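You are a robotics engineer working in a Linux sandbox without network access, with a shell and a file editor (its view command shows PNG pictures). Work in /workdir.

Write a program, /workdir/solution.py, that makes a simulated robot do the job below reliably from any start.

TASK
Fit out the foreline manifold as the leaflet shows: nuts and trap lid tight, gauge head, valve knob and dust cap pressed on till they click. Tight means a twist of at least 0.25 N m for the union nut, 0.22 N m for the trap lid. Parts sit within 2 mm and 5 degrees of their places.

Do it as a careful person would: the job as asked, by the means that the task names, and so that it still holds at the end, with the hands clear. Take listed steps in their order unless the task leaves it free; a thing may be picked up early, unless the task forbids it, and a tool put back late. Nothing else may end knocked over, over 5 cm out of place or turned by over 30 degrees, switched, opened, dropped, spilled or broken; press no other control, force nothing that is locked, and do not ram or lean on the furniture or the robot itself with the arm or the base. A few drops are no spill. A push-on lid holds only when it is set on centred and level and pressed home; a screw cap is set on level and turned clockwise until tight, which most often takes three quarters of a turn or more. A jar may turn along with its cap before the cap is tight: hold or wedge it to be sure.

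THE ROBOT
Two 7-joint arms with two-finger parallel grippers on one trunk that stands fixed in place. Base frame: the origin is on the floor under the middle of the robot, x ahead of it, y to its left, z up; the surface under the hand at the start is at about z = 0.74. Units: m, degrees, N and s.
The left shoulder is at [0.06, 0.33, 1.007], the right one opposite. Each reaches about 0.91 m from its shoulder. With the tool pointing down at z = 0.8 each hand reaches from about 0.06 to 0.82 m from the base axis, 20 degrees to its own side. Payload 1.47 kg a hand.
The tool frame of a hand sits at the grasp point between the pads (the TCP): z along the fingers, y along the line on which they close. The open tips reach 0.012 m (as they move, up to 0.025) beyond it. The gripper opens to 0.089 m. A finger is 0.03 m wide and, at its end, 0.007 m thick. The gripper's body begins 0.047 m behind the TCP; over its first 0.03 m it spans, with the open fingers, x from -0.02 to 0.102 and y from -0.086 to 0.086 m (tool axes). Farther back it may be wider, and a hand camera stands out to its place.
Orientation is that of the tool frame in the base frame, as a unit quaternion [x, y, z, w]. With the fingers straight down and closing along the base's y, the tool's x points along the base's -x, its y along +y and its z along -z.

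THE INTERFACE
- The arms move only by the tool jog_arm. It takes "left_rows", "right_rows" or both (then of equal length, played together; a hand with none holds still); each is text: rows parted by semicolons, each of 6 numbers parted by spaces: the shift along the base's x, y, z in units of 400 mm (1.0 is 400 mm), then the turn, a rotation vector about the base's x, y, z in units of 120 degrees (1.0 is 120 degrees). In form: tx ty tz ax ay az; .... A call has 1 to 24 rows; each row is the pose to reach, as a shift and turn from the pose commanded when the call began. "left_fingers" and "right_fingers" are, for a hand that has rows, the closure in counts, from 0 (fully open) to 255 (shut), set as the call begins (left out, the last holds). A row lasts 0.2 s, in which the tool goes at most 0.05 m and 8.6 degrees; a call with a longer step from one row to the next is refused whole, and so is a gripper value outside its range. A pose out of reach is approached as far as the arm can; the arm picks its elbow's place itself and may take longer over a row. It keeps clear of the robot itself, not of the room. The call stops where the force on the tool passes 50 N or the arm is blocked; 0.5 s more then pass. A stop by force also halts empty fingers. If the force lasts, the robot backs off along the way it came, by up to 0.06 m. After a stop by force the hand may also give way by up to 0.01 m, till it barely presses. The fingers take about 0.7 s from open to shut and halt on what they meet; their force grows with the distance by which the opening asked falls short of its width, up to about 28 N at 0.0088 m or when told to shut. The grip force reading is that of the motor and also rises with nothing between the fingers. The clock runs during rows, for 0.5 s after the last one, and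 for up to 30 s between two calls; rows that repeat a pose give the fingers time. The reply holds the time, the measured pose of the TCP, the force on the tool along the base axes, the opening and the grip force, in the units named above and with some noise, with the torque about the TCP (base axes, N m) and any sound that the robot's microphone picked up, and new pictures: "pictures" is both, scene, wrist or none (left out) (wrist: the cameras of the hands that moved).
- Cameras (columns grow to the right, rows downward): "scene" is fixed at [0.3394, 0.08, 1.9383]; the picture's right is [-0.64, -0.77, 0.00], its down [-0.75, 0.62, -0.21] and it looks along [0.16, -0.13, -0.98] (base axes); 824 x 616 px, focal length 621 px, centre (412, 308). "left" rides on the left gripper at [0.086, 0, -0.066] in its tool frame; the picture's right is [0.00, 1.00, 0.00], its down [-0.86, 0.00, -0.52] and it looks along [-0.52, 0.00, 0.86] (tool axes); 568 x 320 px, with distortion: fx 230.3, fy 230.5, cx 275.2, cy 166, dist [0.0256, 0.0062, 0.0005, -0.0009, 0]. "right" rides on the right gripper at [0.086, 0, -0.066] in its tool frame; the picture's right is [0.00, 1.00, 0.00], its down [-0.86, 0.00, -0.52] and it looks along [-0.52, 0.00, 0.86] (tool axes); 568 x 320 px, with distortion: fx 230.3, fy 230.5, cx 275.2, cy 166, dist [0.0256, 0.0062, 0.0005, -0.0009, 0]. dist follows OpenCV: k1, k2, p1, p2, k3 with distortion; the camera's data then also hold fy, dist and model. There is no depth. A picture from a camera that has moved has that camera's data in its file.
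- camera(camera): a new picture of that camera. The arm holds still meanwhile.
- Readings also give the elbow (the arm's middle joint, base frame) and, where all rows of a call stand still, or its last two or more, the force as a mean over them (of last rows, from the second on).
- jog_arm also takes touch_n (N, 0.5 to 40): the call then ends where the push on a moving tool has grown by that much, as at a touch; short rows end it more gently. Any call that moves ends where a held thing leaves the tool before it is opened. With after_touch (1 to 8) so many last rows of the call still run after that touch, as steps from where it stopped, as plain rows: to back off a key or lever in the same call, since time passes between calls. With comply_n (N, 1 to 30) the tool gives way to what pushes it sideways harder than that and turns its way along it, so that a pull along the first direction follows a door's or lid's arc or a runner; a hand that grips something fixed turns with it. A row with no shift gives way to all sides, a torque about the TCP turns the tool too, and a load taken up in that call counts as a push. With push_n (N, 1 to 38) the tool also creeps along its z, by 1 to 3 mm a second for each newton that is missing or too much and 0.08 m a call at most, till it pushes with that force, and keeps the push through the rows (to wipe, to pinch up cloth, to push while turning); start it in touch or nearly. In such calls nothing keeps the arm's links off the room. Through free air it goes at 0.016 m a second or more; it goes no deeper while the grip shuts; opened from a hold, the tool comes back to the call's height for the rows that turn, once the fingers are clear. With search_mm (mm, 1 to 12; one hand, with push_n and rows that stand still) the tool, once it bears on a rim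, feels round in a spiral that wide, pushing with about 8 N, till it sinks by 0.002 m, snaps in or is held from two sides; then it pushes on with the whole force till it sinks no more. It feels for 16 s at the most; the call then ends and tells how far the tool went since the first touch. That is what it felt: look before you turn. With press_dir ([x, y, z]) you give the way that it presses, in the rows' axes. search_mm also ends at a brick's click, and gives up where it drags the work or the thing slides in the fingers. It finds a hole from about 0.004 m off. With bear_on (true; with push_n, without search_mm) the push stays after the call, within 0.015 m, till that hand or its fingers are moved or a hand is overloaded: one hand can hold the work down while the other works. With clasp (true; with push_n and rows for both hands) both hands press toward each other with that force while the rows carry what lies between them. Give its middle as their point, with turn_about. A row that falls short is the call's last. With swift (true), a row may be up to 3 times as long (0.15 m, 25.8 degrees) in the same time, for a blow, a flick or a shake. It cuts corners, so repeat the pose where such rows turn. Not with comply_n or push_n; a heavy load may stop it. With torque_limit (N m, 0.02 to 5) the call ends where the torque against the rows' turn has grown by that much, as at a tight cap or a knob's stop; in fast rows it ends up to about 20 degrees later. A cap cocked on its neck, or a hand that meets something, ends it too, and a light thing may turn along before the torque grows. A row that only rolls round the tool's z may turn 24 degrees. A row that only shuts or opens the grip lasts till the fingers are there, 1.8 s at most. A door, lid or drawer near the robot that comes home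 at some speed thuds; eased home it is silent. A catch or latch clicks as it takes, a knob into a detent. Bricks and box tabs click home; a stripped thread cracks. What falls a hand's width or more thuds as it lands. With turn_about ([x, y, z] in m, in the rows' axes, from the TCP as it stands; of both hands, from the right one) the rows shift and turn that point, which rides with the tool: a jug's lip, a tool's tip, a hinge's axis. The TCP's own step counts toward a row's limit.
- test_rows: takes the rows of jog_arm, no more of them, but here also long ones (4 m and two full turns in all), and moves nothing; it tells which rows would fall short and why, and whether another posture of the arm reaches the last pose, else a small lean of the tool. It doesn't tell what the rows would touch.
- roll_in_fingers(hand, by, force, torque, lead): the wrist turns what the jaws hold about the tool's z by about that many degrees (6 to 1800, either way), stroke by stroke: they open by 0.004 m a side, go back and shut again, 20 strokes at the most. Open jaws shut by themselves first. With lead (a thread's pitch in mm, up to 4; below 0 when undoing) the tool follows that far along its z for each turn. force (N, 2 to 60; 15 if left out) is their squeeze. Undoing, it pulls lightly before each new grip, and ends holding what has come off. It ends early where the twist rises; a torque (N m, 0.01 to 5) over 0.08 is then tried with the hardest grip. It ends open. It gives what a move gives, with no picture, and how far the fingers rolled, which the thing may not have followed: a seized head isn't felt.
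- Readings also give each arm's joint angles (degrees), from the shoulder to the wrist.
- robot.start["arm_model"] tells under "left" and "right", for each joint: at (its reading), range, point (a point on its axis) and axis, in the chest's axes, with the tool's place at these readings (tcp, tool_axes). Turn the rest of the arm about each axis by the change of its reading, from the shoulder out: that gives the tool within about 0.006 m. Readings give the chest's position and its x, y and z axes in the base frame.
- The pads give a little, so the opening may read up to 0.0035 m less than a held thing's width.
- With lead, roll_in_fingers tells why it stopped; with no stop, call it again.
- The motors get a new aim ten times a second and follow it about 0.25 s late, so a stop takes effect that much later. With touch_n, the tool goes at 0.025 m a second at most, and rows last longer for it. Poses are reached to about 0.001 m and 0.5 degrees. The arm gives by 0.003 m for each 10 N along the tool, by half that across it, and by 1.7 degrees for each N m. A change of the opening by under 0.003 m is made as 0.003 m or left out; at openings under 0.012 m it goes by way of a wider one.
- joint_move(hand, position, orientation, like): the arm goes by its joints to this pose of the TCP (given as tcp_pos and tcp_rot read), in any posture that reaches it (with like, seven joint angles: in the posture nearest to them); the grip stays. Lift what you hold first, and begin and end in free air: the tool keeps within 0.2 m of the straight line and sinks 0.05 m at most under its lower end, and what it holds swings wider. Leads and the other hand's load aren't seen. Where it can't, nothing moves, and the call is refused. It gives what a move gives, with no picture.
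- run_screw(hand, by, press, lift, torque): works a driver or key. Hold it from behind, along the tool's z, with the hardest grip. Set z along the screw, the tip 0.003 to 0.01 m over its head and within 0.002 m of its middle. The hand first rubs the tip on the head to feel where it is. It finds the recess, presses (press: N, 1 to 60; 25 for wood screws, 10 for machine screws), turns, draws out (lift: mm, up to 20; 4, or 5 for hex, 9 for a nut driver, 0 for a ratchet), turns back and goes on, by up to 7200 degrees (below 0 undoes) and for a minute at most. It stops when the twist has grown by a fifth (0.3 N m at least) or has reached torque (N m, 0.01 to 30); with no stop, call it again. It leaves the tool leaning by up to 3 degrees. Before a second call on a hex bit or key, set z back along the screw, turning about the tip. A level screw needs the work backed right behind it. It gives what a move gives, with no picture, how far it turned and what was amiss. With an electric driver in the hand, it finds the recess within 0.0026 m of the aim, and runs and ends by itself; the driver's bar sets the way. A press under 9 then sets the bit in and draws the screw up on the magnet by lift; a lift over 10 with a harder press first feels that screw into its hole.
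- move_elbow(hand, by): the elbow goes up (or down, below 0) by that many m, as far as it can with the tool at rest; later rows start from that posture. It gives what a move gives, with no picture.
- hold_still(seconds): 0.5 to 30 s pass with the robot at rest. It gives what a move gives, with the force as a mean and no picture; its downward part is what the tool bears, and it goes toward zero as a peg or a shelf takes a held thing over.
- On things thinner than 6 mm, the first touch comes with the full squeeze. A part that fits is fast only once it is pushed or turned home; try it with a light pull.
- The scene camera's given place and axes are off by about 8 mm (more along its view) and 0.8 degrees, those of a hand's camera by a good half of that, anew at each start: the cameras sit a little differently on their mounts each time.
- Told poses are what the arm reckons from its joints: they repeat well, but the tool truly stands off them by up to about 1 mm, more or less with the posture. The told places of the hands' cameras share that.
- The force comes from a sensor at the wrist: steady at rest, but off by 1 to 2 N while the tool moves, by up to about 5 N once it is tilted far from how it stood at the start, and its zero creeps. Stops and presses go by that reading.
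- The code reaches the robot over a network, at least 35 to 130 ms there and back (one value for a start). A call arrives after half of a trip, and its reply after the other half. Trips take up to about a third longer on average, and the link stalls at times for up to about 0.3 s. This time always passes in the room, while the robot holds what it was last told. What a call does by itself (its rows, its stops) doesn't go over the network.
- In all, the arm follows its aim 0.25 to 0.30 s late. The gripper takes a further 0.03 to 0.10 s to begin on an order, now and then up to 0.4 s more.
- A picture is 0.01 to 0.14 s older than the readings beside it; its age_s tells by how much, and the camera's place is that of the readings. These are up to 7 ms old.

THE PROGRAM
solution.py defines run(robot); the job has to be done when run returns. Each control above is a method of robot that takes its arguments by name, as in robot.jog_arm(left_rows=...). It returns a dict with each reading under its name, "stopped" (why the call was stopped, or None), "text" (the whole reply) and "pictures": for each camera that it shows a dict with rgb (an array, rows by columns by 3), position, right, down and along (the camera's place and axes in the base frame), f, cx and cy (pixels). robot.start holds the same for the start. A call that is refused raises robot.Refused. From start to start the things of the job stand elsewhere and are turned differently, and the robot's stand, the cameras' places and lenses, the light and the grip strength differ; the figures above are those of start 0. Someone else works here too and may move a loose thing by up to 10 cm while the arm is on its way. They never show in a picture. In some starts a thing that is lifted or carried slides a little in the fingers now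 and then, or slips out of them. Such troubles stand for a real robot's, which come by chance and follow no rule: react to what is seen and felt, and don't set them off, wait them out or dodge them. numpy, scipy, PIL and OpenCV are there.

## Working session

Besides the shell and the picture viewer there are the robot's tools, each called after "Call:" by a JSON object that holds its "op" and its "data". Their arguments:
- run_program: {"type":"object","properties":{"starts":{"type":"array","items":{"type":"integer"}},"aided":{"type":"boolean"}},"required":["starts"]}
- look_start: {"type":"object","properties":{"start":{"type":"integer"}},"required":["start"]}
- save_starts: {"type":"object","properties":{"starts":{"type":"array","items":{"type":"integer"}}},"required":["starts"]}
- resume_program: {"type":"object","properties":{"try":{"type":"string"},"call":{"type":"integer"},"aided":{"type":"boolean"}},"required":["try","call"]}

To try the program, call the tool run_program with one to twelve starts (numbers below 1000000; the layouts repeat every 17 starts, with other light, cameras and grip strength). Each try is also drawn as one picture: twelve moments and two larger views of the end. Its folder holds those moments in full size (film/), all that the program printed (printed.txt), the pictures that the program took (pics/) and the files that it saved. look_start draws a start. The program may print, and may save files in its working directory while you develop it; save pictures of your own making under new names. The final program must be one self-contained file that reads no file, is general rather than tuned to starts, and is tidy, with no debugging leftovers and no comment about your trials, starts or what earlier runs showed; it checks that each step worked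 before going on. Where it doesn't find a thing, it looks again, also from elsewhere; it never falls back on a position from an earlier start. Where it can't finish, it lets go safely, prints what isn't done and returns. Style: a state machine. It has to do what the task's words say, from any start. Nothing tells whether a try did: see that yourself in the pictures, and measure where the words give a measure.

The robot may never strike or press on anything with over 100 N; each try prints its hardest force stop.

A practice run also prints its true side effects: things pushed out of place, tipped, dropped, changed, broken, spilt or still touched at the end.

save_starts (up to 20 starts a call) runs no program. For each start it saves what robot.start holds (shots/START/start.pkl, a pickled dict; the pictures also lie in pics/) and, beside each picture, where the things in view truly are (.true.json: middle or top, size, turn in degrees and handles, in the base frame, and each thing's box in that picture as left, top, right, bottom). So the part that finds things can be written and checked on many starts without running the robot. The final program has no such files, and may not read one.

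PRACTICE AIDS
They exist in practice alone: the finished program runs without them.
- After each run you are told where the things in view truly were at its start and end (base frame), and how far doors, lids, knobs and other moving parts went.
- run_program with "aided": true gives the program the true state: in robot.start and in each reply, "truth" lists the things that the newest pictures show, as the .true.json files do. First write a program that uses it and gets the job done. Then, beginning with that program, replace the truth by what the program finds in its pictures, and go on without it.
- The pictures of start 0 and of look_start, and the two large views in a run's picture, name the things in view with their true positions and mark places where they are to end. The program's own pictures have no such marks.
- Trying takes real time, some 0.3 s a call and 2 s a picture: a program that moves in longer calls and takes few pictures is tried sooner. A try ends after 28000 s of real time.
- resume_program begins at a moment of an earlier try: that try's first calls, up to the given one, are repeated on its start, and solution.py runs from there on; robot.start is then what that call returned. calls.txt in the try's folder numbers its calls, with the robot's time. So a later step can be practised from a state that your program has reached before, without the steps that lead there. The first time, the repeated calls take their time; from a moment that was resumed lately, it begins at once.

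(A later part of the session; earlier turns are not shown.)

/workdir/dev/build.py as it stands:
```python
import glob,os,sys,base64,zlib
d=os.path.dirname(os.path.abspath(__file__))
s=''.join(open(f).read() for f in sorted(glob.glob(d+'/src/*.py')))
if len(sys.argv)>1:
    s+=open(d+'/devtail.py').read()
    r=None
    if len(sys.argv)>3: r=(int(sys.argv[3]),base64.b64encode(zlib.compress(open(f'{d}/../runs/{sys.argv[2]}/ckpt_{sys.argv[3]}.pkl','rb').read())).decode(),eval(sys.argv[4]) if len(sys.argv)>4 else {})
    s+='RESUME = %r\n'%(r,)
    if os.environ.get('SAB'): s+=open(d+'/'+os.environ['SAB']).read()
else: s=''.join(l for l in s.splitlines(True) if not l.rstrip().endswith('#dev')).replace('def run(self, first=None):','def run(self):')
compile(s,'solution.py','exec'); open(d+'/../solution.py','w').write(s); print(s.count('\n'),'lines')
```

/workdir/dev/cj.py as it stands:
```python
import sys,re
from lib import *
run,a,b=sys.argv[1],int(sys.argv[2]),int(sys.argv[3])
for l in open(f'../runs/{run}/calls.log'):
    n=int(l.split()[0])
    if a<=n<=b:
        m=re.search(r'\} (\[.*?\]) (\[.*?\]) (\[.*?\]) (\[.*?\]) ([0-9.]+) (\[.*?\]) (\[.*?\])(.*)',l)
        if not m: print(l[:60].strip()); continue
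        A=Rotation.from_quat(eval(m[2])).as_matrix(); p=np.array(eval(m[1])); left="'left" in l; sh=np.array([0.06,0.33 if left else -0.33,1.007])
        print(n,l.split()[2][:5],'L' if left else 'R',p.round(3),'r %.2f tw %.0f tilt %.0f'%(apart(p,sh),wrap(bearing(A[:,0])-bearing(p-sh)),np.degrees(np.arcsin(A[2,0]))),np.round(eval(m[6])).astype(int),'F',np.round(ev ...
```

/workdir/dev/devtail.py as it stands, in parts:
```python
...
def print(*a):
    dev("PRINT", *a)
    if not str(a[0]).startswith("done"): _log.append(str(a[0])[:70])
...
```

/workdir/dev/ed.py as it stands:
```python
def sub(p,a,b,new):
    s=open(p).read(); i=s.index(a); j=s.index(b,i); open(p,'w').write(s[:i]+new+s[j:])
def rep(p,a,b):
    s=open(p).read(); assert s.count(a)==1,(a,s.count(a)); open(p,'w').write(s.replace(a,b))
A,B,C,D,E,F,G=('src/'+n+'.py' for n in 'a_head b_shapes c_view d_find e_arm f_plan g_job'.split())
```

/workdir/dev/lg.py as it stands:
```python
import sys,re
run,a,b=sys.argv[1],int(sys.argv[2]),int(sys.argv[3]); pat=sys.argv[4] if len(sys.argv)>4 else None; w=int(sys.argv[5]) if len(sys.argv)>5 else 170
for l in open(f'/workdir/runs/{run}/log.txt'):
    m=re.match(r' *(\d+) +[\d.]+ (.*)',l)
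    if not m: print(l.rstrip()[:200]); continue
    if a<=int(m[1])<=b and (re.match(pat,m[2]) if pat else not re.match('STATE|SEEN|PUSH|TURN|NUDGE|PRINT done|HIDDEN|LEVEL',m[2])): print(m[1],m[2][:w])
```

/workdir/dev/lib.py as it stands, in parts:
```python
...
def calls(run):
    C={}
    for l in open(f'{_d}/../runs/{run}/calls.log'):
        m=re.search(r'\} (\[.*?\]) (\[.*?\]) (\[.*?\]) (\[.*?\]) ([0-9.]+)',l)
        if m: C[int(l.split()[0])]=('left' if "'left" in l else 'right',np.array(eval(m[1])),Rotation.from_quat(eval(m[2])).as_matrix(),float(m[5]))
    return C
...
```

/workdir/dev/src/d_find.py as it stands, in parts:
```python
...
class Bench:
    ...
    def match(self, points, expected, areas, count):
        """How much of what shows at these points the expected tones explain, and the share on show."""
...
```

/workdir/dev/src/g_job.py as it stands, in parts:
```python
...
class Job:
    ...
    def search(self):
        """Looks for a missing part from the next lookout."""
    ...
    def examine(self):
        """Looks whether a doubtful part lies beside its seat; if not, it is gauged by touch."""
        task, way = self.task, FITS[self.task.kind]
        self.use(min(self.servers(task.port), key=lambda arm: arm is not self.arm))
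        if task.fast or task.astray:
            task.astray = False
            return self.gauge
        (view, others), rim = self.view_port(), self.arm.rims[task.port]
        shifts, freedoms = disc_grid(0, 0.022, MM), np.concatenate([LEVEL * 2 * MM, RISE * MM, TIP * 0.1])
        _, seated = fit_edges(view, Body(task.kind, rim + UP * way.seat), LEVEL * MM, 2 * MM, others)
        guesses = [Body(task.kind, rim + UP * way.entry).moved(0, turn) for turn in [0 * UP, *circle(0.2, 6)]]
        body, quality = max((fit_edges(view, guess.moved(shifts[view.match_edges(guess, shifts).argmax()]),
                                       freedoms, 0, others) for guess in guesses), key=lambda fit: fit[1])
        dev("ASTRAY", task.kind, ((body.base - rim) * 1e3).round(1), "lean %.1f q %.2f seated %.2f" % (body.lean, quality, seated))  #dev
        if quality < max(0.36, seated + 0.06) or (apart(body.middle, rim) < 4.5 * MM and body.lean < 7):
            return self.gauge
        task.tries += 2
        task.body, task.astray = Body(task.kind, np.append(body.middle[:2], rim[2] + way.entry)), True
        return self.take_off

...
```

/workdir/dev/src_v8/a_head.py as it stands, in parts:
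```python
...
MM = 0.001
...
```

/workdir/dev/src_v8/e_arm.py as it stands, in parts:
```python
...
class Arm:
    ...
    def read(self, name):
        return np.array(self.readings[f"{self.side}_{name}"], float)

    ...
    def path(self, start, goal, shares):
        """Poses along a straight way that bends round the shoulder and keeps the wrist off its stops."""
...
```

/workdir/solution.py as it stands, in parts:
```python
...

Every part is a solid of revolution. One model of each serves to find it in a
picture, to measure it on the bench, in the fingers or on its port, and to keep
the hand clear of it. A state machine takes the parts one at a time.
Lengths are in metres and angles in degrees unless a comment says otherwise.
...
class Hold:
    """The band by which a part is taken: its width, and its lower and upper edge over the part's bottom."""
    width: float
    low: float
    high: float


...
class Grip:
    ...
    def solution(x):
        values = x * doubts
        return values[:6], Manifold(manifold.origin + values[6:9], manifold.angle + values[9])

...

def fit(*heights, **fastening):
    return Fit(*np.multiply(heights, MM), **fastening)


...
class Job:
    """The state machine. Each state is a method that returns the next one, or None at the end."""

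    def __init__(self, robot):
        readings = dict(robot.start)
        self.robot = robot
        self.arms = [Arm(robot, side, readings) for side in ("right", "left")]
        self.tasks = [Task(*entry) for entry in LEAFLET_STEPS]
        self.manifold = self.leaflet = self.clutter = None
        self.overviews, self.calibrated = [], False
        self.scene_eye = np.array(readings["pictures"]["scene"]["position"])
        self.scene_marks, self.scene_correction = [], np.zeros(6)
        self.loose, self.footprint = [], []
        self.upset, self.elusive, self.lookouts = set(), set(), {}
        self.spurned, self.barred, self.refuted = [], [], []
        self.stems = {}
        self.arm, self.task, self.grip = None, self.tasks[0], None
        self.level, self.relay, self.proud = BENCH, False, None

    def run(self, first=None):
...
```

View /workdir/runs/036_start169/film.png

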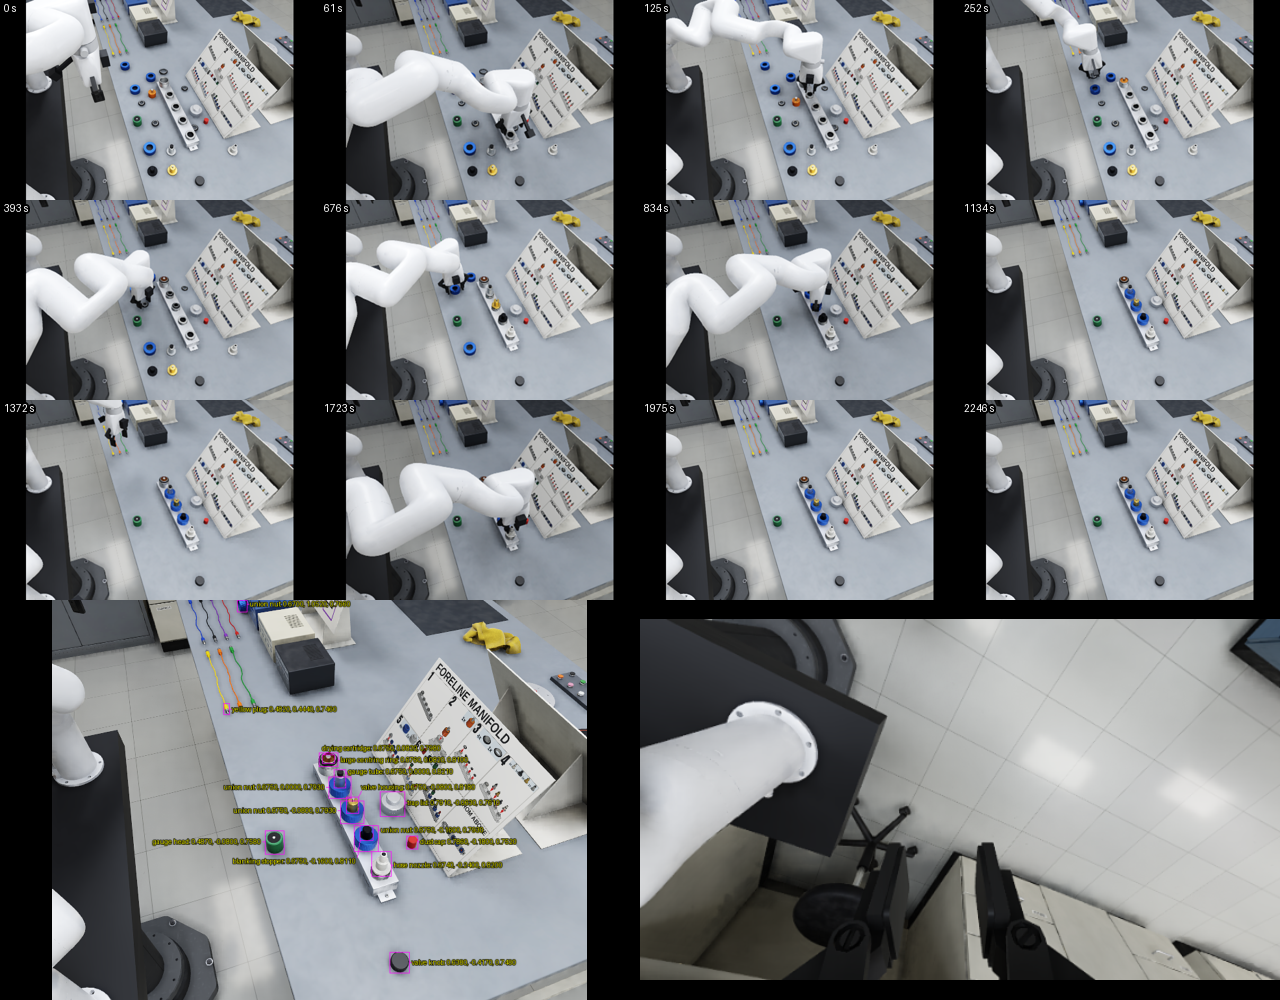

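```bash
cd /workdir/dev; python cj.py 036_start169 594 599 | cut -c1-260; cat > k4.py <<'EOF'
import glob,re,sys,numpy as np
for run in sys.argv[1:]:
  for d in sorted(glob.glob(f'../runs/{run}_start*')):
    L=open(d+'/log.txt').read().splitlines(); C=open(d+'/calls.log').read().splitlines()
    C={int(c.split()[0]):c for c in C if c.split()[0].isdigit()}
    held=None
    for i,l in enumerate(L):
        m=re.match(r' *(\d+) +([\d.]+) (\w+) (.*)',l)
        if not m: continue
        n,tt,t,r=m.groups(); n=int(n)
        if t=='HELD': held=(n,float(tt))
        if t=='PRINT' and 'left the fingers' in r and n in C:
            kind=r[13:].split(' left')[0]
            p=re.search(r'\} \[([^\]]*)\]',C[n]); p=np.array(p[1].replace(',',' ').split(),float)
            p0=np.array(re.search(r'\} \[([^\]]*)\]',C[held[0]])[1].replace(',',' ').split(),float)
            nx=[x for x in L[i+1:] if ' CHOSE '+kind in x][:1]
            if nx:
                q=np.array(re.search(r'\[(.*?)\]',nx[0])[1].split(),float); s='went %3.0f mm %s'%(np.hypot(*(q-p)[:2])*1e3, re.search(r'lean \d+',nx[0])[0])
            else: s='never'
            print(d[-12:],n,'%-17s'%kind,'calls after grip',n-held[0],'dt %.1f'%(float(tt)-held[1]),'rise %3.0f'%((p[2]-p0[2])*1e3),'moved %3.0f'%(np.hypot(*(p-p0)[:2])*1e3),s)
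EOF
python k4.py 024 025 026 031 032 036
```

```text
594 jog_a R [0.531 0.1   0.769] r 0.64 tw -100 tilt -0 [ 53  47 -14  83  14  52  92] F [0 0 0]  
595 jog_a R [0.531 0.1   0.769] r 0.64 tw -100 tilt -0 [ 53  47 -14  83  14  52  92] F [ 0 -1  0]  
596 jog_a R [0.531 0.1   0.894] r 0.64 tw -100 tilt 0 [ 54  38 -16  77  11  67  94] F [0 0 0]  
597 jog_a R [ 0.596 -0.055  0.894] r 0.60 tw -99 tilt -0 [ 44  31 -21  89  12  62  92] F [0 0 0]  ['heard: thud', 'stopped in row 5 (right hand): the held thing left the tool; the commanded pose is now the m
598 jog_a R [ 0.596 -0.055  0.93 ] r 0.60 tw -0 tilt 0 [30 27 -4 86  2 66 -1] F [0 0 0]  
599 jog_a R [ 0.596 -0.055  0.93 ] r 0.60 tw -0 tilt 0 [30 28 -4 86  2 66 -1] F [0 0 0]  
024_start100 421 union nut         calls after grip 2 dt 3.1 rise 124 moved 131 went 172 mm lean 0
024_start100 794 union nut         calls after grip 1 dt 1.9 rise 124 moved   0 went  28 mm lean 90
025_start112 407 gauge tube        calls after grip 1 dt 1.6 rise 124 moved   0 went  17 mm lean 0
025_start112 439 union nut         calls after grip 1 dt 1.8 rise 123 moved   1 went  98 mm lean 0
025_start113 305 valve housing     calls after grip 1 dt 1.2 rise  77 moved   0 went  54 mm lean 0
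025_start113 355 gauge tube        calls after grip 1 dt 1.6 rise 124 moved   1 went  89 mm lean 103
025_start113 460 gauge tube        calls after grip 1 dt 1.4 rise  70 moved   0 went  96 mm lean 103
025_start118 190 small ring        calls after grip 2 dt 3.0 rise  68 moved 115 went  62 mm lean 0
025_start118 383 valve housing     calls after grip 1 dt 1.2 rise  76 moved   1 went  10 mm lean 0
025_start120 306 blanking stopper  calls after grip 2 dt 2.9 rise  76 moved  52 went  25 mm lean 0
026_start129 415 union nut         calls after grip 1 dt 1.5 rise 124 moved   1 went  99 mm lean 0
026_start130 270 blanking stopper  calls after grip 2 dt 3.3 rise  76 moved 273 went 161 mm lean 0
026_start130 361 valve housing     calls after grip 1 dt 1.2 rise  75 moved   0 went   5 mm lean 0
026_start130 492 union nut         calls after grip 1 dt 1.5 rise 124 moved   1 went 148 mm lean 0
026_start130 502 union nut         calls after grip 1 dt 1.5 rise 117 moved   1 went  15 mm lean 0
026_start131 166 small ring        calls after grip 1 dt 1.2 rise  90 moved   1 went 277 mm lean 0
026_start131 494 union nut         calls after grip 2 dt 4.3 rise 122 moved 187 went 427 mm lean 90
026_start132 290 gauge tube        calls after grip 1 dt 1.2 rise  75 moved   1 went  58 mm lean 103
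026_start132 569 trap lid          calls after grip 1 dt 1.9 rise 122 moved   1 went  72 mm lean 129
026_start135 277 valve housing     calls after grip 1 dt 1.5 rise  75 moved   1 went  44 mm lean 105
026_start138 101 drying cartridge  calls after grip 1 dt 1.3 rise  92 moved   1 went   6 mm lean 0
026_start138 413 union nut         calls after grip 1 dt 1.4 rise 124 moved   1 went  24 mm lean 0
026_start138 521 union nut         calls after grip 2 dt 2.8 rise 116 moved 135 went 303 mm lean 0
031_start140 68 drying cartridge  calls after grip 2 dt 2.7 rise  92 moved  53 went  39 mm lean 0
031_start140 817 gauge head        calls after grip 2 dt 3.4 rise 125 moved 169 went 129 mm lean 180
031_start142 419 union nut         calls after grip 1 dt 1.6 rise 124 moved   1 went  20 mm lean 0
031_start142 429 union nut         calls after grip 1 dt 1.6 rise 111 moved   1 went 133 mm lean 0
031_start149 316 valve housing     calls after grip 1 dt 1.2 rise  76 moved   1 went  10 mm lean 0
032_start152 358 gauge tube        calls after grip 1 dt 1.4 rise  76 moved   0 went 118 mm lean 103
032_start152 368 valve housing     calls after grip 1 dt 1.2 rise  76 moved   1 went  18 mm lean 0
032_start156 632 union nut         calls after grip 4 dt 5.3 rise  67 moved 100 went 112 mm lean 180
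032_start161 234 small ring        calls after grip 2 dt 3.4 rise  91 moved 117 went 483 mm lean 0
032_start162 469 union nut         calls after grip 2 dt 4.7 rise 124 moved 248 went 326 mm lean 0
036_start169 563 trap lid          calls after grip 1 dt 1.9 rise 106 moved   0 never
036_start169 597 union nut         calls after grip 2 dt 3.5 rise 125 moved 168 never
036_start170 239 small ring        calls after grip 1 dt 1.1 rise  79 moved   1 went  60 mm lean 0
036_start174 225 small ring        calls after grip 2 dt 3.0 rise  70 moved 136 went  95 mm lean 0
```

```bash
cd /workdir/dev; for s in 168 172 173 174 170; do echo == $s; n=$(grep -n "setback" ../runs/036_start$s/log.txt | head -1 | awk '{print $2}'); python lg.py 036_start$s $((n-14)) $((n+75)) 'CHOSE|SEAT|DOWN|PRINT set|HELD|AGAIN|TOP|ASTRAY|CHECK' 150 | head -$([ $s = 174 ] && echo 26 || echo 13); done; grep -h "hardest\|50 N" ../runs/036_start170/calls.log | cut -c1-60,300-520 | head -3
```

```text
== 168
189 DOWN True [0.5675 0.1136 0.7399] 0 0 80 [ 13.4  32.1  10.5 108.8  -8.7  39.8  86. ]
191 CHOSE small ring on the spare port right [0.5675 0.1136 0.74  ] lean 0 yaw 51 tilt 0 clr 18.1 cost 4.1  0
197 AGAIN [ 0.1 -0.1  0. ] 18.1
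203 PRINT setback: the fingers shut to 0 mm on the small ring
206 CHOSE small ring on the spare port right [0.5711 0.0487 0.74  ] lean 0 yaw 87 tilt 0 clr 15.5 cost 4.2  0
208 AGAIN [-0.  -0.1  0. ] 15.6
213 HELD small ring w 0.0347 [ 1.  -0.  26.6]
219 SEAT small ring [0. 0.] depth -2.1 [ 0.08 -0.3 ]
223 CHECK small ring [ 0.61 -0.33 -0.02] lean 0.8 q 0.71
223 CHOSE small ring on the pump port left [0.6899 0.3888 0.74  ] lean 0 yaw -105 tilt 0 clr 27.6 cost 4.8 relay 0
229 AGAIN [0.2 0.1 0. ] 27.5
234 HELD small ring w 0.0340 [ 0.9  0.  26.5]
239 DOWN True [0.567  0.1144 0.7401] 0 0 -120 [  -2.4   35.2   27.5  108.3  -23.2   42.1 -104.7]
== 172
202 AGAIN [1.1 1.6 0. ] 14.9
207 HELD small ring w 0.0343 [-0.5  0.  26.6]
213 SEAT small ring [0. 0.] depth -1.3 [ 0.26 -0.16]
215 PRINT setback: the small ring on the vent port does not go on
221 DOWN True [0.5256 0.3758 0.7404] 1 0 -45 [ -1.4  19.6  -4.1 129.    3.2  31.5 -47.1]
223 CHOSE small ring on the vent port left [0.5256 0.3758 0.74  ] lean 0 yaw -44 tilt 0 clr 48.6 cost 3.8  0
225 AGAIN [-0.2 -0.2  0. ] 48.4
230 HELD small ring w 0.0340 [-0.  -0.  26.7]
236 SEAT small ring [0. 0.] depth -2.3 [ 0.33 -0.2 ]
240 CHECK small ring [ 0.21  0.74 -0.45] lean 0.9 q 0.66
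240 CHOSE small ring on the spare port left [0.3396 0.4852 0.74  ] lean 0 yaw -81 tilt 0 clr 19.6 cost 3.8  0
244 AGAIN [-0.9  2.6  0. ] 19.6
249 HELD small ring w 0.0343 [-0.8  0.  26.4]
== 173
140 SEAT small ring [0. 0.] depth -2.3 [0.12 0.21]
144 CHECK small ring [ 0.33  0.19 -0.37] lean 4.8 q 0.53
147 ASTRAY small ring [-1.4 -2.9  0.2] lean 8.4 q 0.43 seated 0.31
152 PRINT setback: the fingers shut to 25 mm on the small ring
157 TOP small ring True depth -2.5
158 CHOSE small ring on the vent port left [ 0.5344 -0.1552  0.74  ] lean 0 yaw -146 tilt 0 clr 14.7 cost 4.5  0
162 AGAIN [-0.1  0.5  0. ] 14.8
167 HELD small ring w 0.0352 [ 0.1  0.  26.9]
172 SEAT small ring [0. 0.] depth -2.6 [ 0.14 -0.32]
176 CHECK small ring [-0.01 -0.5  -0.45] lean 4.2 q 0.48
179 ASTRAY small ring [ 1.7 -3.1 -0.2] lean 9.1 q 0.44 seated 0.40
184 TOP small ring True depth -2.6
185 CHOSE small ring on the spare port right [0.5514 0.1415 0.74  ] lean 0 yaw 164 tilt 0 clr 18.6 cost 5.7  0
== 174
139 SEAT small ring [0. 0.] depth -2.2 [ 0.36 -0.1 ]
143 CHECK small ring [ 0.23  0.46 -0.61] lean 3.9 q 0.60
146 ASTRAY small ring [ 0.2 -2.5 -0.7] lean 7.8 q 0.50 seated 0.40
151 PRINT setback: the fingers shut to 0 mm on the small ring
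156 TOP small ring True depth -2.6
157 CHOSE small ring on the vent port right [ 0.5684 -0.109   0.74  ] lean 0 yaw 33 tilt 0 clr 21.9 cost 3.8  0
163 AGAIN [ 0.4 -0.6  0. ] 21.9
168 HELD small ring w 0.0348 [-0.   0.  26.6]
173 SEAT small ring [0. 0.] depth -2.1 [ 0.16 -0.19]
177 CHECK small ring [ 0.36 -0.12 -0.19] lean 0.8 q 0.67
177 CHOSE small ring on the spare port right [ 0.4924 -0.1481  0.74  ] lean 0 yaw 93 tilt 0 clr 20.1 cost 3.8  0
180 AGAIN [ 0.5 -0.6  0. ] 20.7
185 HELD small ring w 0.0344 [ 0.1  0.  27.1]
190 SEAT small ring [0. 0.] depth -1.6 [0.83 0.28]
194 CHECK small ring [ 0.04  0.01 -0.2 ] lean 0.5 q 0.66
194 CHOSE small ring on the pump port right [ 0.5862 -0.2998  0.74  ] lean 0 yaw 53 tilt 0 clr 19.1 cost 4.1  0
196 AGAIN [ 0.5 -1.2  0. ] 19.6
201 HELD small ring w 0.0344 [ 0.1 -0.  24.8]
206 SEAT small ring [0. 0.] depth -0.4 [0.76 0.37]
208 PRINT setback: the small ring on the pump port does not go on
214 DOWN True [ 0.5489 -0.1204  0.7404] 0 0 80 [ 22.6  28.8   0.7 114.2  -0.7  36.9 -79.6]
216 CHOSE small ring on the pump port right [ 0.5489 -0.1204  0.74  ] lean 0 yaw 103 tilt 0 clr 34.3 cost 3.8  0
218 AGAIN [ 0.2 -0.4  0. ] 34.2
223 HELD small ring w 0.0344 [-0.5  0.1 27.1]
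225 PRINT setback: the small ring left the fingers
== 170
227 AGAIN [0.8 1.1 0. ] None
227 CHOSE small ring on the spare port right [ 0.766  -0.0281  0.74  ] lean 0 yaw -7 tilt 20 clr 18.3 cost 10.0 relay 20
233 AGAIN [-0.6  0.2  0. ] 17.8
238 HELD small ring w 0.0353 [-11.9   0.   26.9]
239 PRINT setback: the small ring left the fingers
242 CHOSE small ring on the spare port right [ 0.7975 -0.0809  0.74  ] lean 0 yaw 19 tilt 20 clr 10.1 cost 12.0 relay 20
245 AGAIN [-0.8  0.2  0. ] 10.8
250 HELD small ring w 0.0349 [-11.4  -0.   27.3]
257 DOWN True [ 0.5494 -0.3268  0.7401] 0 20 0 [  2.   18.3  -0.8 141.2   4.8   0.3  -3.8]
259 CHOSE small ring on the spare port right [ 0.5494 -0.3268  0.74  ] lean 0 yaw -10 tilt 0 clr 17.8 cost 3.8  0
262 AGAIN [-0.2 -0.5  0. ] 17.6
267 HELD small ring w 0.0340 [-0.4  0.  26.6]
272 SEAT small ring [0. 0.] depth -1.3 [0.25 0.12]
775 1384.0 jog_arm {'right_rows': 1} [0.6748, -0.0507, 0.897 the tool passed its limit at 50 N (the readings are from after the stop); the commanded pose is now the measured one']
776 1385.3 jog_arm {'right_rows': 4} [0.6751, -0.0509, 0.897
777 1386.5 jog_arm {'right_rows': 3} [0.6738, -0.0489, 0.908
```

```bash
cd /workdir/dev; cat > /tmp/e5.py <<'EOF'
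import sys; sys.path.insert(0,'/workdir/dev')
from ed import *
rep(G,'''< 4.5 * MM and body.lean < 7):''','''< 4.5 * MM and body.lean < 11):''')
EOF
python /tmp/e5.py; sed -n 1,140p src/b_shapes.py; sed -n 176,330p src/b_shapes.py
```

```text
# ---------------------------------------------------------------- shapes

# Each finish has two shades: that of faces which look up, and that of the others.
# A shade is a lightness, a warmth and a greenness against the bench top.
FINISHES = {
    "steel": ((0.26, 0.11, 0.01), (-0.25, 0.03, 0.00)),
    "rim": ((0.08, 0.08, 0.00), (-0.47, 0.02, 0.00)),
    "white": ((0.19, 0.20, 0.03), (-0.15, 0.19, 0.03)),
    "slate": ((-0.50, 0.03, 0.00), (-0.75, 0.00, 0.00)),
    "black": ((-0.70, 0.00, 0.00), (-0.78, 0.00, 0.00)),
    "brass": ((0.06, 1.13, 0.43), (-0.32, 1.22, 0.33)),
    "orange": ((-0.19, 1.74, -0.08), (-0.55, 1.13, -0.30)),
    "red": ((-0.24, 1.44, -0.99), (-0.61, 0.81, -0.59)),
    "green": ((-0.30, -0.16, 0.77), (-0.68, -0.11, 0.46)),
    "blue": ((-0.16, -1.50, -0.16), (-0.66, -0.71, -0.21)),
}
SHADES = np.array(list(FINISHES.values())).reshape(-1, 3)


class Shape:
    """A solid of revolution, given by its outline of (radius, height, finish) in mm.

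    The outline runs outward along the bottom, up the side and inward over the
    top. Each finish is that of the face which begins at its corner. The centre
    is the height of its centre of mass, if that is not the solid's own.
    """
    CELL = 0.25 * MM

    def __init__(self, outline, centre=None):
        self.corners = np.array([c[:2] for c in outline], float) * MM
        self.finishes = [c[2] for c in outline]
        self.runs = np.roll(self.corners, -1, 0) - self.corners
        self.normals = unit(self.runs[:, ::-1] * [1, -1])
        self.radius, self.height = self.corners.max(0)
        self.wall = self.corners[self.corners[:, 0] > 0.85 * self.radius, 1].max()
        self.real = self.corners[:, 0] + np.roll(self.corners[:, 0], -1) > 0
        cells = np.round(self.corners / self.CELL).astype(np.int32)
        self.solid = np.zeros(cells.max(0)[::-1] + 3, np.uint8)
        cv2.fillPoly(self.solid, [cells + [0, 1]], 1)
        self.solid = cv2.erode(self.solid, np.ones((3, 3), np.uint8))
        weight = self.solid @ np.arange(self.solid.shape[1])
        self.centre = centre * MM if centre else np.average(np.arange(len(weight)), weights=weight) * self.CELL

    @cached_property
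    def rests(self):
        """The leans, other than upright, at which it can lie on a level top."""
        both = np.concatenate([self.corners, self.corners * [-1, 1]]) - [0, self.centre]
        hull, leans = both[ConvexHull(both).vertices], []
        for corner, run in zip(hull, np.roll(hull, -1, 0) - hull):
            length = np.linalg.norm(run)
            if length > 0.01 and -2 * MM < -corner @ run / length < length:
                leans.append(round(bearing(run)) % 360)
        return sorted(lean for lean in leans if 0 < lean <= 180)

    def falls_to(self, lean):
        """The lean at which it comes to rest when it is let go on the bench at another."""
        cos, sin = heading(lean)
        radius, height = self.corners[(self.corners @ [sin, -cos]).argmax()]
        sense = 1 if (self.centre - height) * sin > radius * cos else -1
        return min([0, *self.rests], key=lambda rest: abs(rest - lean) + 360 * ((rest - lean) * sense < -3))

    def radius_at(self, heights):
        """Its greatest radius within 2 mm of each of these heights."""
        radii = (self.solid * np.arange(self.solid.shape[1])).max(1) * self.CELL
        radii = ndimage.maximum_filter1d(np.pad(radii, 10), 17)
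        return np.interp(heights / self.CELL + 11, np.arange(len(radii)), radii)

    def hides(self, points, eye):
        """Which points (in the shape's frame) it hides from the eye."""
        rays = unit(eye - points)
        nearest = ((UP * self.height / 2 - points) * rays).sum(1)
        span = np.hypot(self.radius, self.height / 2)
        steps = np.maximum(nearest[:, None] + np.arange(-span, span, 0.7 * MM), 0.6 * MM)
        way = points[:, None] + rays[:, None] * steps[..., None]
        col = np.round(np.hypot(way[..., 0], way[..., 1]) / self.CELL).astype(int)
        row = np.round(way[..., 2] / self.CELL).astype(int) + 1
        rows, cols = self.solid.shape
        return self.solid[row.clip(0, rows - 1), col.clip(0, cols - 1)].any(1)

    @staticmethod
    def _swept(section, turn):
        return np.stack([section[..., 0] * np.cos(turn), section[..., 0] * np.sin(turn),
                         section[..., 1] + 0 * turn], -1)

    def faces(self, eye, step, up):
        """Points on the faces that the eye sees, with their shades and apparent areas."""
        points, areas, finishes, upward = [], [], [], []
        for i in np.flatnonzero(self.real):
            length = np.linalg.norm(self.runs[i])
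            bands = max(1, round(length / step))
            for band in range(bands):
                at = self.corners[i] + self.runs[i] * (band + 0.5) / bands
                count = max(3, round(2 * np.pi * at[0] / step))
                turn = (np.arange(count) + 0.5 * band) * 2 * np.pi / count
                ring = self._swept(at, turn)
                facing = (self._swept(self.normals[i], turn) * unit(eye - ring)).sum(1)
                points.append(ring)
                areas.append(facing * length / bands * 2 * np.pi * at[0] / count)
                finishes += [list(FINISHES).index(self.finishes[i])] * count
                upward.append(self._swept(self.normals[i], turn) @ up > 0.5)
        points, areas = np.concatenate(points), np.concatenate(areas)
        shades = 2 * np.array(finishes) + ~np.concatenate(upward)
        keep = np.flatnonzero(areas > 0)
        keep = keep[~self.hides(points[keep], eye)]
        return points[keep], shades[keep], areas[keep]

    def edges(self, eye, step):
        """Points and directions of the creases and outlines that the eye sees."""
        points, tangents = [], []
        for i, corner in enumerate(self.corners):
            if corner[0] > 0:
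                count = max(10, round(2 * np.pi * corner[0] / step))
                turn = np.arange(count) * 2 * np.pi / count
                ring = self._swept(corner, turn)
                before, after = ((self._swept(self.normals[k], turn) * (eye - ring)).sum(1) > 0
                                 for k in (i - 1, i))
                sharp = (self.normals[i - 1] @ self.normals[i] < 0.3
                         or self.finishes[i - 1] != self.finishes[i])
                keep = (before != after) | (before & after & sharp)
                points.append(ring[keep])
                tangents.append(np.stack([-np.sin(turn), np.cos(turn), 0 * turn], 1)[keep])
            if self.runs[i, 1] > 3 * MM and corner[0] < np.hypot(eye[0], eye[1]):
                count = max(1, round(self.runs[i, 1] / step))
                wall = corner + np.outer((np.arange(count) + 0.5) / count, self.runs[i])
                graze = np.arccos(corner[0] / np.hypot(eye[0], eye[1]))
                for side in (-graze, graze):
                    points.append(self._swept(wall, np.arctan2(eye[1], eye[0]) + side))
                    tangents.append(np.tile(UP, (count, 1)))
        points, tangents = np.concatenate(points), np.concatenate(tangents)
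        keep = ~self.hides(points, eye)
        return points[keep], tangents[keep]


def centring_ring(bore, spigot, outside):
    turns = np.radians(np.linspace(-110, 110, 7))
    rubber = [(outside - 3 + 3 * np.cos(t), 5.5 + 3 * np.sin(t), "black") for t in turns]
    return Shape([(bore, 0, "rim"), (spigot, 0, "rim")] + rubber[:-1]
                 + [rubber[-1][:2] + ("rim",), (spigot, 10.6, "rim"), (bore, 10.6, "rim")])



@dataclass(eq=False)
class Body:
    """A shape at a place: the middle of its bottom, and the way that its top points."""
    kind: str
    base: np.ndarray
    axis: np.ndarray = field(default_factory=UP.copy)

    @property
    def shape(self):
        return SHAPES[self.kind]

    @property
    def frame(self):
        across = unit(np.cross([0.36, 0.48, 0.8], self.axis))
        return np.column_stack([across, np.cross(self.axis, across), self.axis])

    @property
    def middle(self):
        return self.base + self.axis * self.shape.height / 2

    @property
    def lean(self):
        return float(np.degrees(np.arccos(np.clip(self.axis[2], -1, 1))))

    @property
    def upright(self):
        return self.lean < 45

    @property
    def lying(self):
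        return 45 <= self.lean < 170

    @property
    def top(self):
        return self.base[2] + self.extent(UP)

    @property
    def foot(self):
        """The point under its middle, at the level of its lowest point."""
        return np.append(self.middle[:2], self.base[2] - self.extent(-UP))

    @property
    def spread(self):
        """How far it reaches from its middle, seen from above."""
        return float(np.hypot(self.shape.radius, self.shape.height / 2 * np.hypot(*self.axis[:2])))

    def extent(self, way):
        """How far it reaches from the middle of its bottom along a direction."""
        along = float(self.axis @ way)
        return float((self.shape.corners @ [np.sqrt(max(0.0, 1 - along ** 2)), along]).max())

    def breadth(self, way):
        return self.extent(way) + self.extent(-way)

    def local(self, points):
        return (points - self.base) @ self.frame

    def moved(self, shift, turn=(0, 0, 0)):
        """A copy, shifted and turned (in radians) about its middle."""
        axis = Rotation.from_rotvec(turn).apply(self.axis)
        return Body(self.kind, self.middle + shift - axis * self.shape.height / 2, axis)

    def hides(self, points, eye):
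        return self.shape.hides(self.local(points), self.local(eye))

    def faces(self, eye, step):
        points, shades, areas = self.shape.faces(self.local(eye), step, UP @ self.frame)
        return points @ self.frame.T + self.base, shades, areas

    def edges(self, eye, step):
        points, tangents = self.shape.edges(self.local(eye), step)
        return points @ self.frame.T + self.base, tangents @ self.frame.T


def resting(kind, spot, lean=0.0, toward=0.0):
    """A part that rests on a spot with its top leaning toward a bearing."""
    height, across = heading(lean)
    body = Body(kind, np.zeros(3), np.append(across * heading(toward), height))
    return body.moved(spot - body.foot)


def settled(body):
    """A part as it comes to rest on the bench when it is let go like this."""
    return resting(body.kind, np.append(body.middle[:2], BENCH), body.shape.falls_to(body.lean),
                   bearing(body.axis))


@dataclass
class Block:
    """A box between two corners, given in a frame of its own."""
    origin: np.ndarray
    axes: np.ndarray
    low: tuple
    high: tuple

    def hides(self, points, eye):
        start, rays = (eye - self.origin) @ self.axes, (points - eye) @ self.axes
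        enter, leave = 0.0, 1.0
        for k in range(3):
            rate = 1 / np.where(np.abs(rays[..., k]) < 1e-9, 1e-9, rays[..., k])
            one, other = (self.low[k] - start[k]) * rate, (self.high[k] - start[k]) * rate
            enter = np.maximum(enter, np.minimum(one, other))
            leave = np.minimum(leave, np.maximum(one, other))
        return enter < leave

    def skin(self, step):
        """Points all over its surface."""
        lines = [np.linspace(a, b, int((b - a) / step) + 2) for a, b in zip(self.low, self.high)]
        grid = np.stack(np.meshgrid(*lines), -1).reshape(-1, 3)
        outer = ((grid == self.low) | (grid == self.high)).any(1)
        return grid[outer] @ self.axes.T + self.origin


def box_round(body, margin=2 * MM):
    wide = body.shape.radius + margin
    return Block(body.base, body.frame, (-wide, -wide, -margin), (wide, wide, body.shape.height + margin))


def box_between(one, other, half):
    along = unit(other - one)
    return Block(one, Body("port", one, along).frame, (-half, -half, -half),
                 (half, half, np.linalg.norm(other - one) + half))


def tip_reach(opening):
    """How far the finger tips reach beyond the TCP: the fingers swing on 55 mm links."""
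    return float(np.sqrt(0.055 ** 2 - (opening / 2 - 0.009) ** 2) - 0.030)


def finger_blocks(position, axes, opening, margin=0.0):
    pad, tip, blocks = opening / 2, tip_reach(opening), []
    for wide, thick, near, far in ((0.015, 0.008, 0.0, 0.014), (0.015, 0.015, 0.012, 0.044),
                                   (0.018, 0.033, 0.042, 0.062), (0.020, 0.042, 0.059, 0.110)):
        for inner, outer in ((pad, pad + thick), (-pad - thick, -pad)):
            blocks.append(Block(position, axes, (-wide - margin, inner - margin, tip - far),
                                (wide + margin, outer + margin, tip - near + margin)))
    return blocks


@lru_cache(maxsize=None)
def hand_skin(opening):
    """Points on the fingers, the gripper's body, its camera and the wrist, in the tool's frame."""
    here = np.zeros(3), np.eye(3)
    rest = [Block(*here, (-0.038, -0.056, -0.170), (0.038, 0.056, -0.078)),
            Block(*here, (0.060, -0.024, -0.077), (0.102, 0.024, -0.047)),
            Block(*here, (0.030, -0.024, -0.125), (0.120, 0.024, -0.077)),
            Block(*here, (-0.055, -0.055, -0.280), (0.055, 0.055, -0.170))]
    return np.concatenate([block.skin(7 * MM) for block in finger_blocks(*here, opening)]
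                          + [block.skin(14 * MM) for block in rest])
```

```bash
cd /workdir/dev; cat src/c_view.py; python build.py; cat > unused.py <<'EOF'
import ast,re,collections
s=open('/workdir/solution.py').read(); t=ast.parse(s)
words=collections.Counter(re.findall(r'[A-Za-z_]\w*',s))
defs=set()
for n in ast.walk(t):
    if isinstance(n,(ast.FunctionDef,ast.ClassDef)): defs.add(n.name)
    if isinstance(n,ast.Name) and isinstance(n.ctx,ast.Store): defs.add(n.id)
    if isinstance(n,ast.Attribute) and isinstance(n.ctx,ast.Store): defs.add(n.attr)
    if isinstance(n,ast.alias): defs.add(n.asname or n.name)
print('once:',[d for d in defs if words[d]<2])
loads={n.attr for n in ast.walk(t) if isinstance(n,ast.Attribute) and isinstance(n.ctx,ast.Load)}|{n.id for n in ast.walk(t) if isinstance(n,ast.Name) and isinstance(n.ctx,ast.Load)}
print('never loaded:',[d for d in defs if d not in loads])
for f in ast.walk(t):
    if isinstance(f,ast.FunctionDef):
        st={n.id for n in ast.walk(f) if isinstance(n,ast.Name) and isinstance(n.ctx,ast.Store)}|{a.arg for a in f.args.args}
        ld={n.id for n in ast.walk(f) if isinstance(n,ast.Name) and isinstance(n.ctx,ast.Load)}
        u=st-ld-{'_','self'}
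        if u: print(f.name,u)
print('long',[i+1 for i,l in enumerate(s.splitlines()) if len(l)>120])
print([l for l in s.splitlines() if re.search(r'\bdev\b|sabot|checkpoint|open\(|truth|trial|start \d',l)])
EOF
python unused.py
```

```text
# ---------------------------------------------------------------- pictures

class View:
    """One picture with its camera and the parts of the robot that screen its view.

    The correction is a shift and a turn (in radians) in the camera's own axes. The clarity falls
    below 1 with the glare in the picture, which washes out the edges of pale things.
    """

    def __init__(self, picture, correction=None, screens=()):
        self.rgb = np.asarray(picture["rgb"], np.float32)
        self.size = np.array(self.rgb.shape[1::-1])
        self.told_eye = np.array(picture["position"], float)
        axes = np.column_stack([picture["right"], picture["down"], picture["along"]])
        self.told_axes = Rotation.from_matrix(axes).as_matrix()
        self.focal = np.array([picture["f"], picture.get("fy", picture["f"])], float)
        self.centre = np.array([picture["cx"], picture["cy"]], float) - 0.5
        self.dist = np.array(picture.get("dist", np.zeros(5)), float)
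        self.screens = list(screens)
        self.clarity = 1 - 0.75 * float((self.rgb.max(2) > 250).mean())
        self.correct(np.zeros(6) if correction is None else correction)

    def correct(self, correction):
        self.eye = self.told_eye + self.told_axes @ correction[:3]
        self.axes = self.told_axes @ Rotation.from_rotvec(correction[3:]).as_matrix()

    def project(self, points):
        seen = (np.asarray(points) - self.eye) @ self.axes
        depth = np.maximum(seen[..., 2], 1e-3)
        x, y = seen[..., 0] / depth, seen[..., 1] / depth
        k1, k2, p1, p2, k3 = self.dist
        r2 = np.minimum(x * x + y * y, 9.0)
        gain = 1 + r2 * (k1 + r2 * (k2 + r2 * k3))
        bent = [x * gain + 2 * p1 * x * y + p2 * (r2 + 2 * x * x),
                y * gain + p1 * (r2 + 2 * y * y) + 2 * p2 * x * y]
        return np.stack(bent, -1) * self.focal + self.centre

    def on_level(self, pixels, height):
        """Where the rays through these pixels meet a level plane."""
        lens = np.array([[self.focal[0], 0, self.centre[0]], [0, self.focal[1], self.centre[1]], [0, 0, 1]])
        flat = cv2.undistortPoints(pixels.reshape(-1, 1, 2).astype(float), lens, self.dist)[:, 0]
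        rays = np.column_stack([flat, np.ones(len(flat))]) @ self.axes.T
        far = (self.eye[2] - height) / np.maximum(-rays[:, 2:], 0.02)
        return (self.eye + rays * far).reshape(*pixels.shape[:-1], 3)

    def inside(self, pixels, margin=2):
        return ((pixels >= margin) & (pixels <= self.size - 1 - margin)).all(-1)

    def pixel_size(self, point):
        return float(np.linalg.norm(point - self.eye) / self.focal[0])

    def sees(self, points, others=()):
        seen = self.inside(self.project(points))
        for other in [*self.screens, *others]:
            if len(points):
                seen &= ~other.hides(points, self.eye)
        return seen

    def sample(self, pixels, image=None):
        pixels = np.clip(pixels, -9, 9999).astype(np.float32)
        return cv2.remap(self.rgb if image is None else image, pixels[..., 0], pixels[..., 1],
                         cv2.INTER_LINEAR, borderMode=cv2.BORDER_REPLICATE)

    def cells(self, points):
        """The rows and columns of points in a map that has a border of one pixel round the picture."""
        pixels = np.round(self.project(points)).clip(-1, self.size).astype(int) + 1
        return pixels[..., 1], pixels[..., 0]

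    @cached_property
    def crests(self):
        """For each of eight directions: a map of how much the picture shows an edge that runs that way."""
        smooth = cv2.GaussianBlur(self.rgb, (0, 0), 0.9)
        down, right = np.gradient(smooth, axis=(0, 1)) / (smooth.mean(2, keepdims=True) + 60)
        maps = []
        for cos, sin in map(heading, np.arange(8) * 22.5):
            contrast = np.linalg.norm(down * cos - right * sin, axis=2)
            strength = contrast / (contrast + 0.08)
            maps.append(np.pad(strength - cv2.GaussianBlur(strength, (0, 0), 3.0), 1))
        return np.array(maps)

    def match_edges(self, body, shifts, mask=None):
        """How well a body's edges lie on the picture's at many shifts."""
        points, tangents = body.edges(self.eye, 2 * MM)
        run = self.project(points + tangents * MM) - self.project(points)
        ways = np.round(np.degrees(np.arctan2(run[:, 1], run[:, 0])) / 22.5).astype(int) % 8
        cells = self.cells(points + shifts[:, None])
        return (self.crests[(ways, *cells)] * (1 if mask is None else mask[cells])).mean(1)


class Outline:
    """The edges of a body in a view, with the picture's contrast across each of them."""
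    STEP = 0.25

    def __init__(self, view, body, others, reach):
        points, tangents = body.edges(view.eye, max(1.5 * view.pixel_size(body.middle), 0.9 * MM))
        keep = view.sees(points, others) & (points[:, 2] > BENCH - MM)
        self.view, self.points = view, points[keep]
        self.share = keep.mean()
        if keep.sum() < 12:
            self.share = 0.0
            return
        self.pixels = view.project(self.points)
        along = unit(view.project(self.points + tangents[keep] * 0.1 * MM) - self.pixels)
        self.normals = along[:, ::-1] * [1, -1]
        count = int((reach + 1.5) / self.STEP)
        self.offsets = np.arange(-count, count + 1) * self.STEP
        across = self.pixels[:, None] + self.normals[:, None] * self.offsets[:, None]
        colours = sum(view.sample(across + along[:, None] * k) for k in (-0.8, 0, 0.8)) / 3
        slope = ndimage.gaussian_filter1d(colours, 0.6 / self.STEP, axis=1, order=1) / self.STEP
        level = ndimage.gaussian_filter1d(colours.mean(2), 1.5 / self.STEP, axis=1) + 60
        contrast = np.linalg.norm(slope, axis=2) / level
        self.strength = contrast / (contrast + 0.12)
        self.contrast = contrast

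    def motion(self, shifts):
        """How far each edge point moves across its edge, in pixels, for shifts of the points."""
        return ((self.view.project(self.points + shifts) - self.pixels) * self.normals).sum(-1)

    def support(self, offsets):
        index = np.round((offsets - self.offsets[0]) / self.STEP).astype(int)
        return self.strength[np.arange(len(self.points)), index.clip(0, len(self.offsets) - 1)]

    def peaks(self, window):
        """For each point: the offset of the picture's edge next to it, and that edge's strength."""
        c = self.contrast
        crest = np.zeros(c.shape, bool)
        crest[:, 1:-1] = (c[:, 1:-1] >= c[:, :-2]) & (c[:, 1:-1] > c[:, 2:])
        worth = crest * self.strength * np.exp(-0.5 * (self.offsets / window) ** 2)
        rows, best = np.arange(len(c)), worth.argmax(1).clip(1, c.shape[1] - 2)
        low, top, high = (c[rows, best + k] for k in (-1, 0, 1))
        fine = 0.5 * (low - high) / np.minimum(low - 2 * top + high, -1e-9)
        return (self.offsets[best] + fine.clip(-1, 1) * self.STEP,
                self.strength[rows, best] * crest[rows, best])


LEVEL, RISE, TIP, SPIN = np.split(np.eye(6), [2, 3, 5])


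def fit_edges(view, body, freedoms, search=0.0, others=()):
    """Moves a body until its edges lie on the picture's; returns it with the quality of the fit.

    Each row of freedoms is a shift and a turn by which the body may well be off.
    The first two are also searched through, as far as `search`.
    """
    pixel = view.pixel_size(body.middle)
    if search:
        outline = Outline(view, body, others, 1.5 * search / pixel)
        if outline.share < 0.15:
            return body, 0.0
        ways = unit(freedoms[:2, :3])
        rates = np.array([outline.motion(way * 0.1 * MM) / (0.1 * MM) for way in ways])
        line = np.arange(-search, search + 1e-9, max(0.5 * pixel, search / 25))
        grid = np.array([p for p in itertools.product(line, line) if np.hypot(*p) <= search])
        body = body.moved(grid[outline.support(grid @ rates).mean(1).argmax()] @ ways)
    start, amounts = body, np.zeros(len(freedoms))
    for window in (1.5, 1.2, 0.9, 0.9):
        outline = Outline(view, body, others, 3.0)
        if outline.share < 0.15:
            return body, 0.0
        offsets, strengths = outline.peaks(window)
        arms = outline.points - body.middle
        rates = np.column_stack([outline.motion(0.01 * (f[:3] + np.cross(f[3:], arms))) / 0.01
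                                 for f in freedoms])
        step = np.zeros(len(freedoms))
        for _ in range(4):
            misses = (offsets - rates @ step) / (0.6 * window)
            weights = strengths ** 2 / (1 + misses ** 2) ** 2
            step = np.linalg.solve(rates.T @ (rates * weights[:, None]) + np.eye(len(step)),
                                   rates.T @ (weights * offsets) - amounts)
        amounts += step
        change = amounts @ freedoms
        body = start.moved(change[:3], change[3:])
    return body, float(np.mean(strengths * (np.abs(offsets - rates @ step) < 0.9)))


2423 lines
once: ['__str__']
never loaded: ['__str__', '__init__', '_']
long []
[]
```

```bash
cd /workdir/dev; grep -l Traceback ../runs/0{24,25,26,31,32,36}_start*/log.txt; cat > /tmp/e6.py <<'EOF'
import sys; sys.path.insert(0,'/workdir/dev')
from ed import *
rep(A,'''Every part is a solid of revolution. One model of each serves to find it in a
picture, to measure it on the bench, in the fingers or on its port, and to keep
the hand clear of it. A state machine takes the parts one at a time.''','''Every part is a solid of revolution. One model of each serves to find it in a
picture, to measure it on the bench or on its port, and to keep the hand clear
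of it. A state machine (Job) takes the parts one at a time.''')
rep(G,'''def fit(*heights, **fastening):
''','''def fit(*heights, **fastening):
    """A fit whose lengths are given in mm."""
''')
rep(G,'''    """The state machine. Each state is a method that returns the next one, or None at the end."""
''','''    """The state machine. Each state is a method that returns the next one, or None at the end.

    once:           find_work > calibrate
    for each part:  choose > approach > take > carry > seat > (screw | press) > check > tick_off
    part not seen:  choose > search > choose
    fresh grip:     take | seat | take_off > set_down > choose
    part in doubt:  examine > gauge > tick_off | screw | press | take_off

    A state whose step did not work raises Trouble, and recover picks the state to go on with.
    """
''')
rep(F,'''    """The band by which a part is taken: its width, and its lower and upper edge over the part's bottom."""''','''    """The band by which a part is taken: its width, and its lower and upper edge over the part's bottom.

    The table gives them in mm.
    """''')
EOF
python /tmp/e6.py; rm -rf src_v9; cp -r src src_v9; python build.py; python unused.py; cd /workdir; python -c "import solution; print(solution.run)"; md5sum solution.py; cp solution.py dev/final_v9.py; sed -n '/^class Job/,/what is known/p' solution.py
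```

```text
2436 lines
once: ['__str__']
never loaded: ['__str__', '__init__', '_']
long []
[]
<function run at 0x7fe232241940>
3486256c545ed5529db623c3adb5236c  solution.py
class Job:
    """The state machine. Each state is a method that returns the next one, or None at the end.

    once:           find_work > calibrate
    for each part:  choose > approach > take > carry > seat > (screw | press) > check > tick_off
    part not seen:  choose > search > choose
    fresh grip:     take | seat | take_off > set_down > choose
    part in doubt:  examine > gauge > tick_off | screw | press | take_off

    A state whose step did not work raises Trouble, and recover picks the state to go on with.
    """

    def __init__(self, robot):
        readings = dict(robot.start)
        self.robot = robot
        self.arms = [Arm(robot, side, readings) for side in ("right", "left")]
        self.tasks = [Task(*entry) for entry in LEAFLET_STEPS]
        self.manifold = self.leaflet = self.clutter = None
        self.overviews, self.calibrated = [], False
        self.scene_eye = np.array(readings["pictures"]["scene"]["position"])
        self.scene_marks, self.scene_correction = [], np.zeros(6)
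        self.loose, self.footprint = [], []
        self.upset, self.elusive, self.lookouts = set(), set(), {}
        self.spurned, self.barred, self.refuted = [], [], []
        self.stems = {}
        self.arm, self.task, self.grip = None, self.tasks[0], None
        self.level, self.relay, self.proud = BENCH, False, None

    def run(self):
        state = self.find_work
        while state and self.task.tries <= TRIES:
            try:
                state = state()
            except (Trouble, self.robot.Refused) as trouble:
                print(f"setback: {trouble}")
                state = self.recover(trouble)
        self.finish()

    # ------------------------------------------------------------ what is known
```

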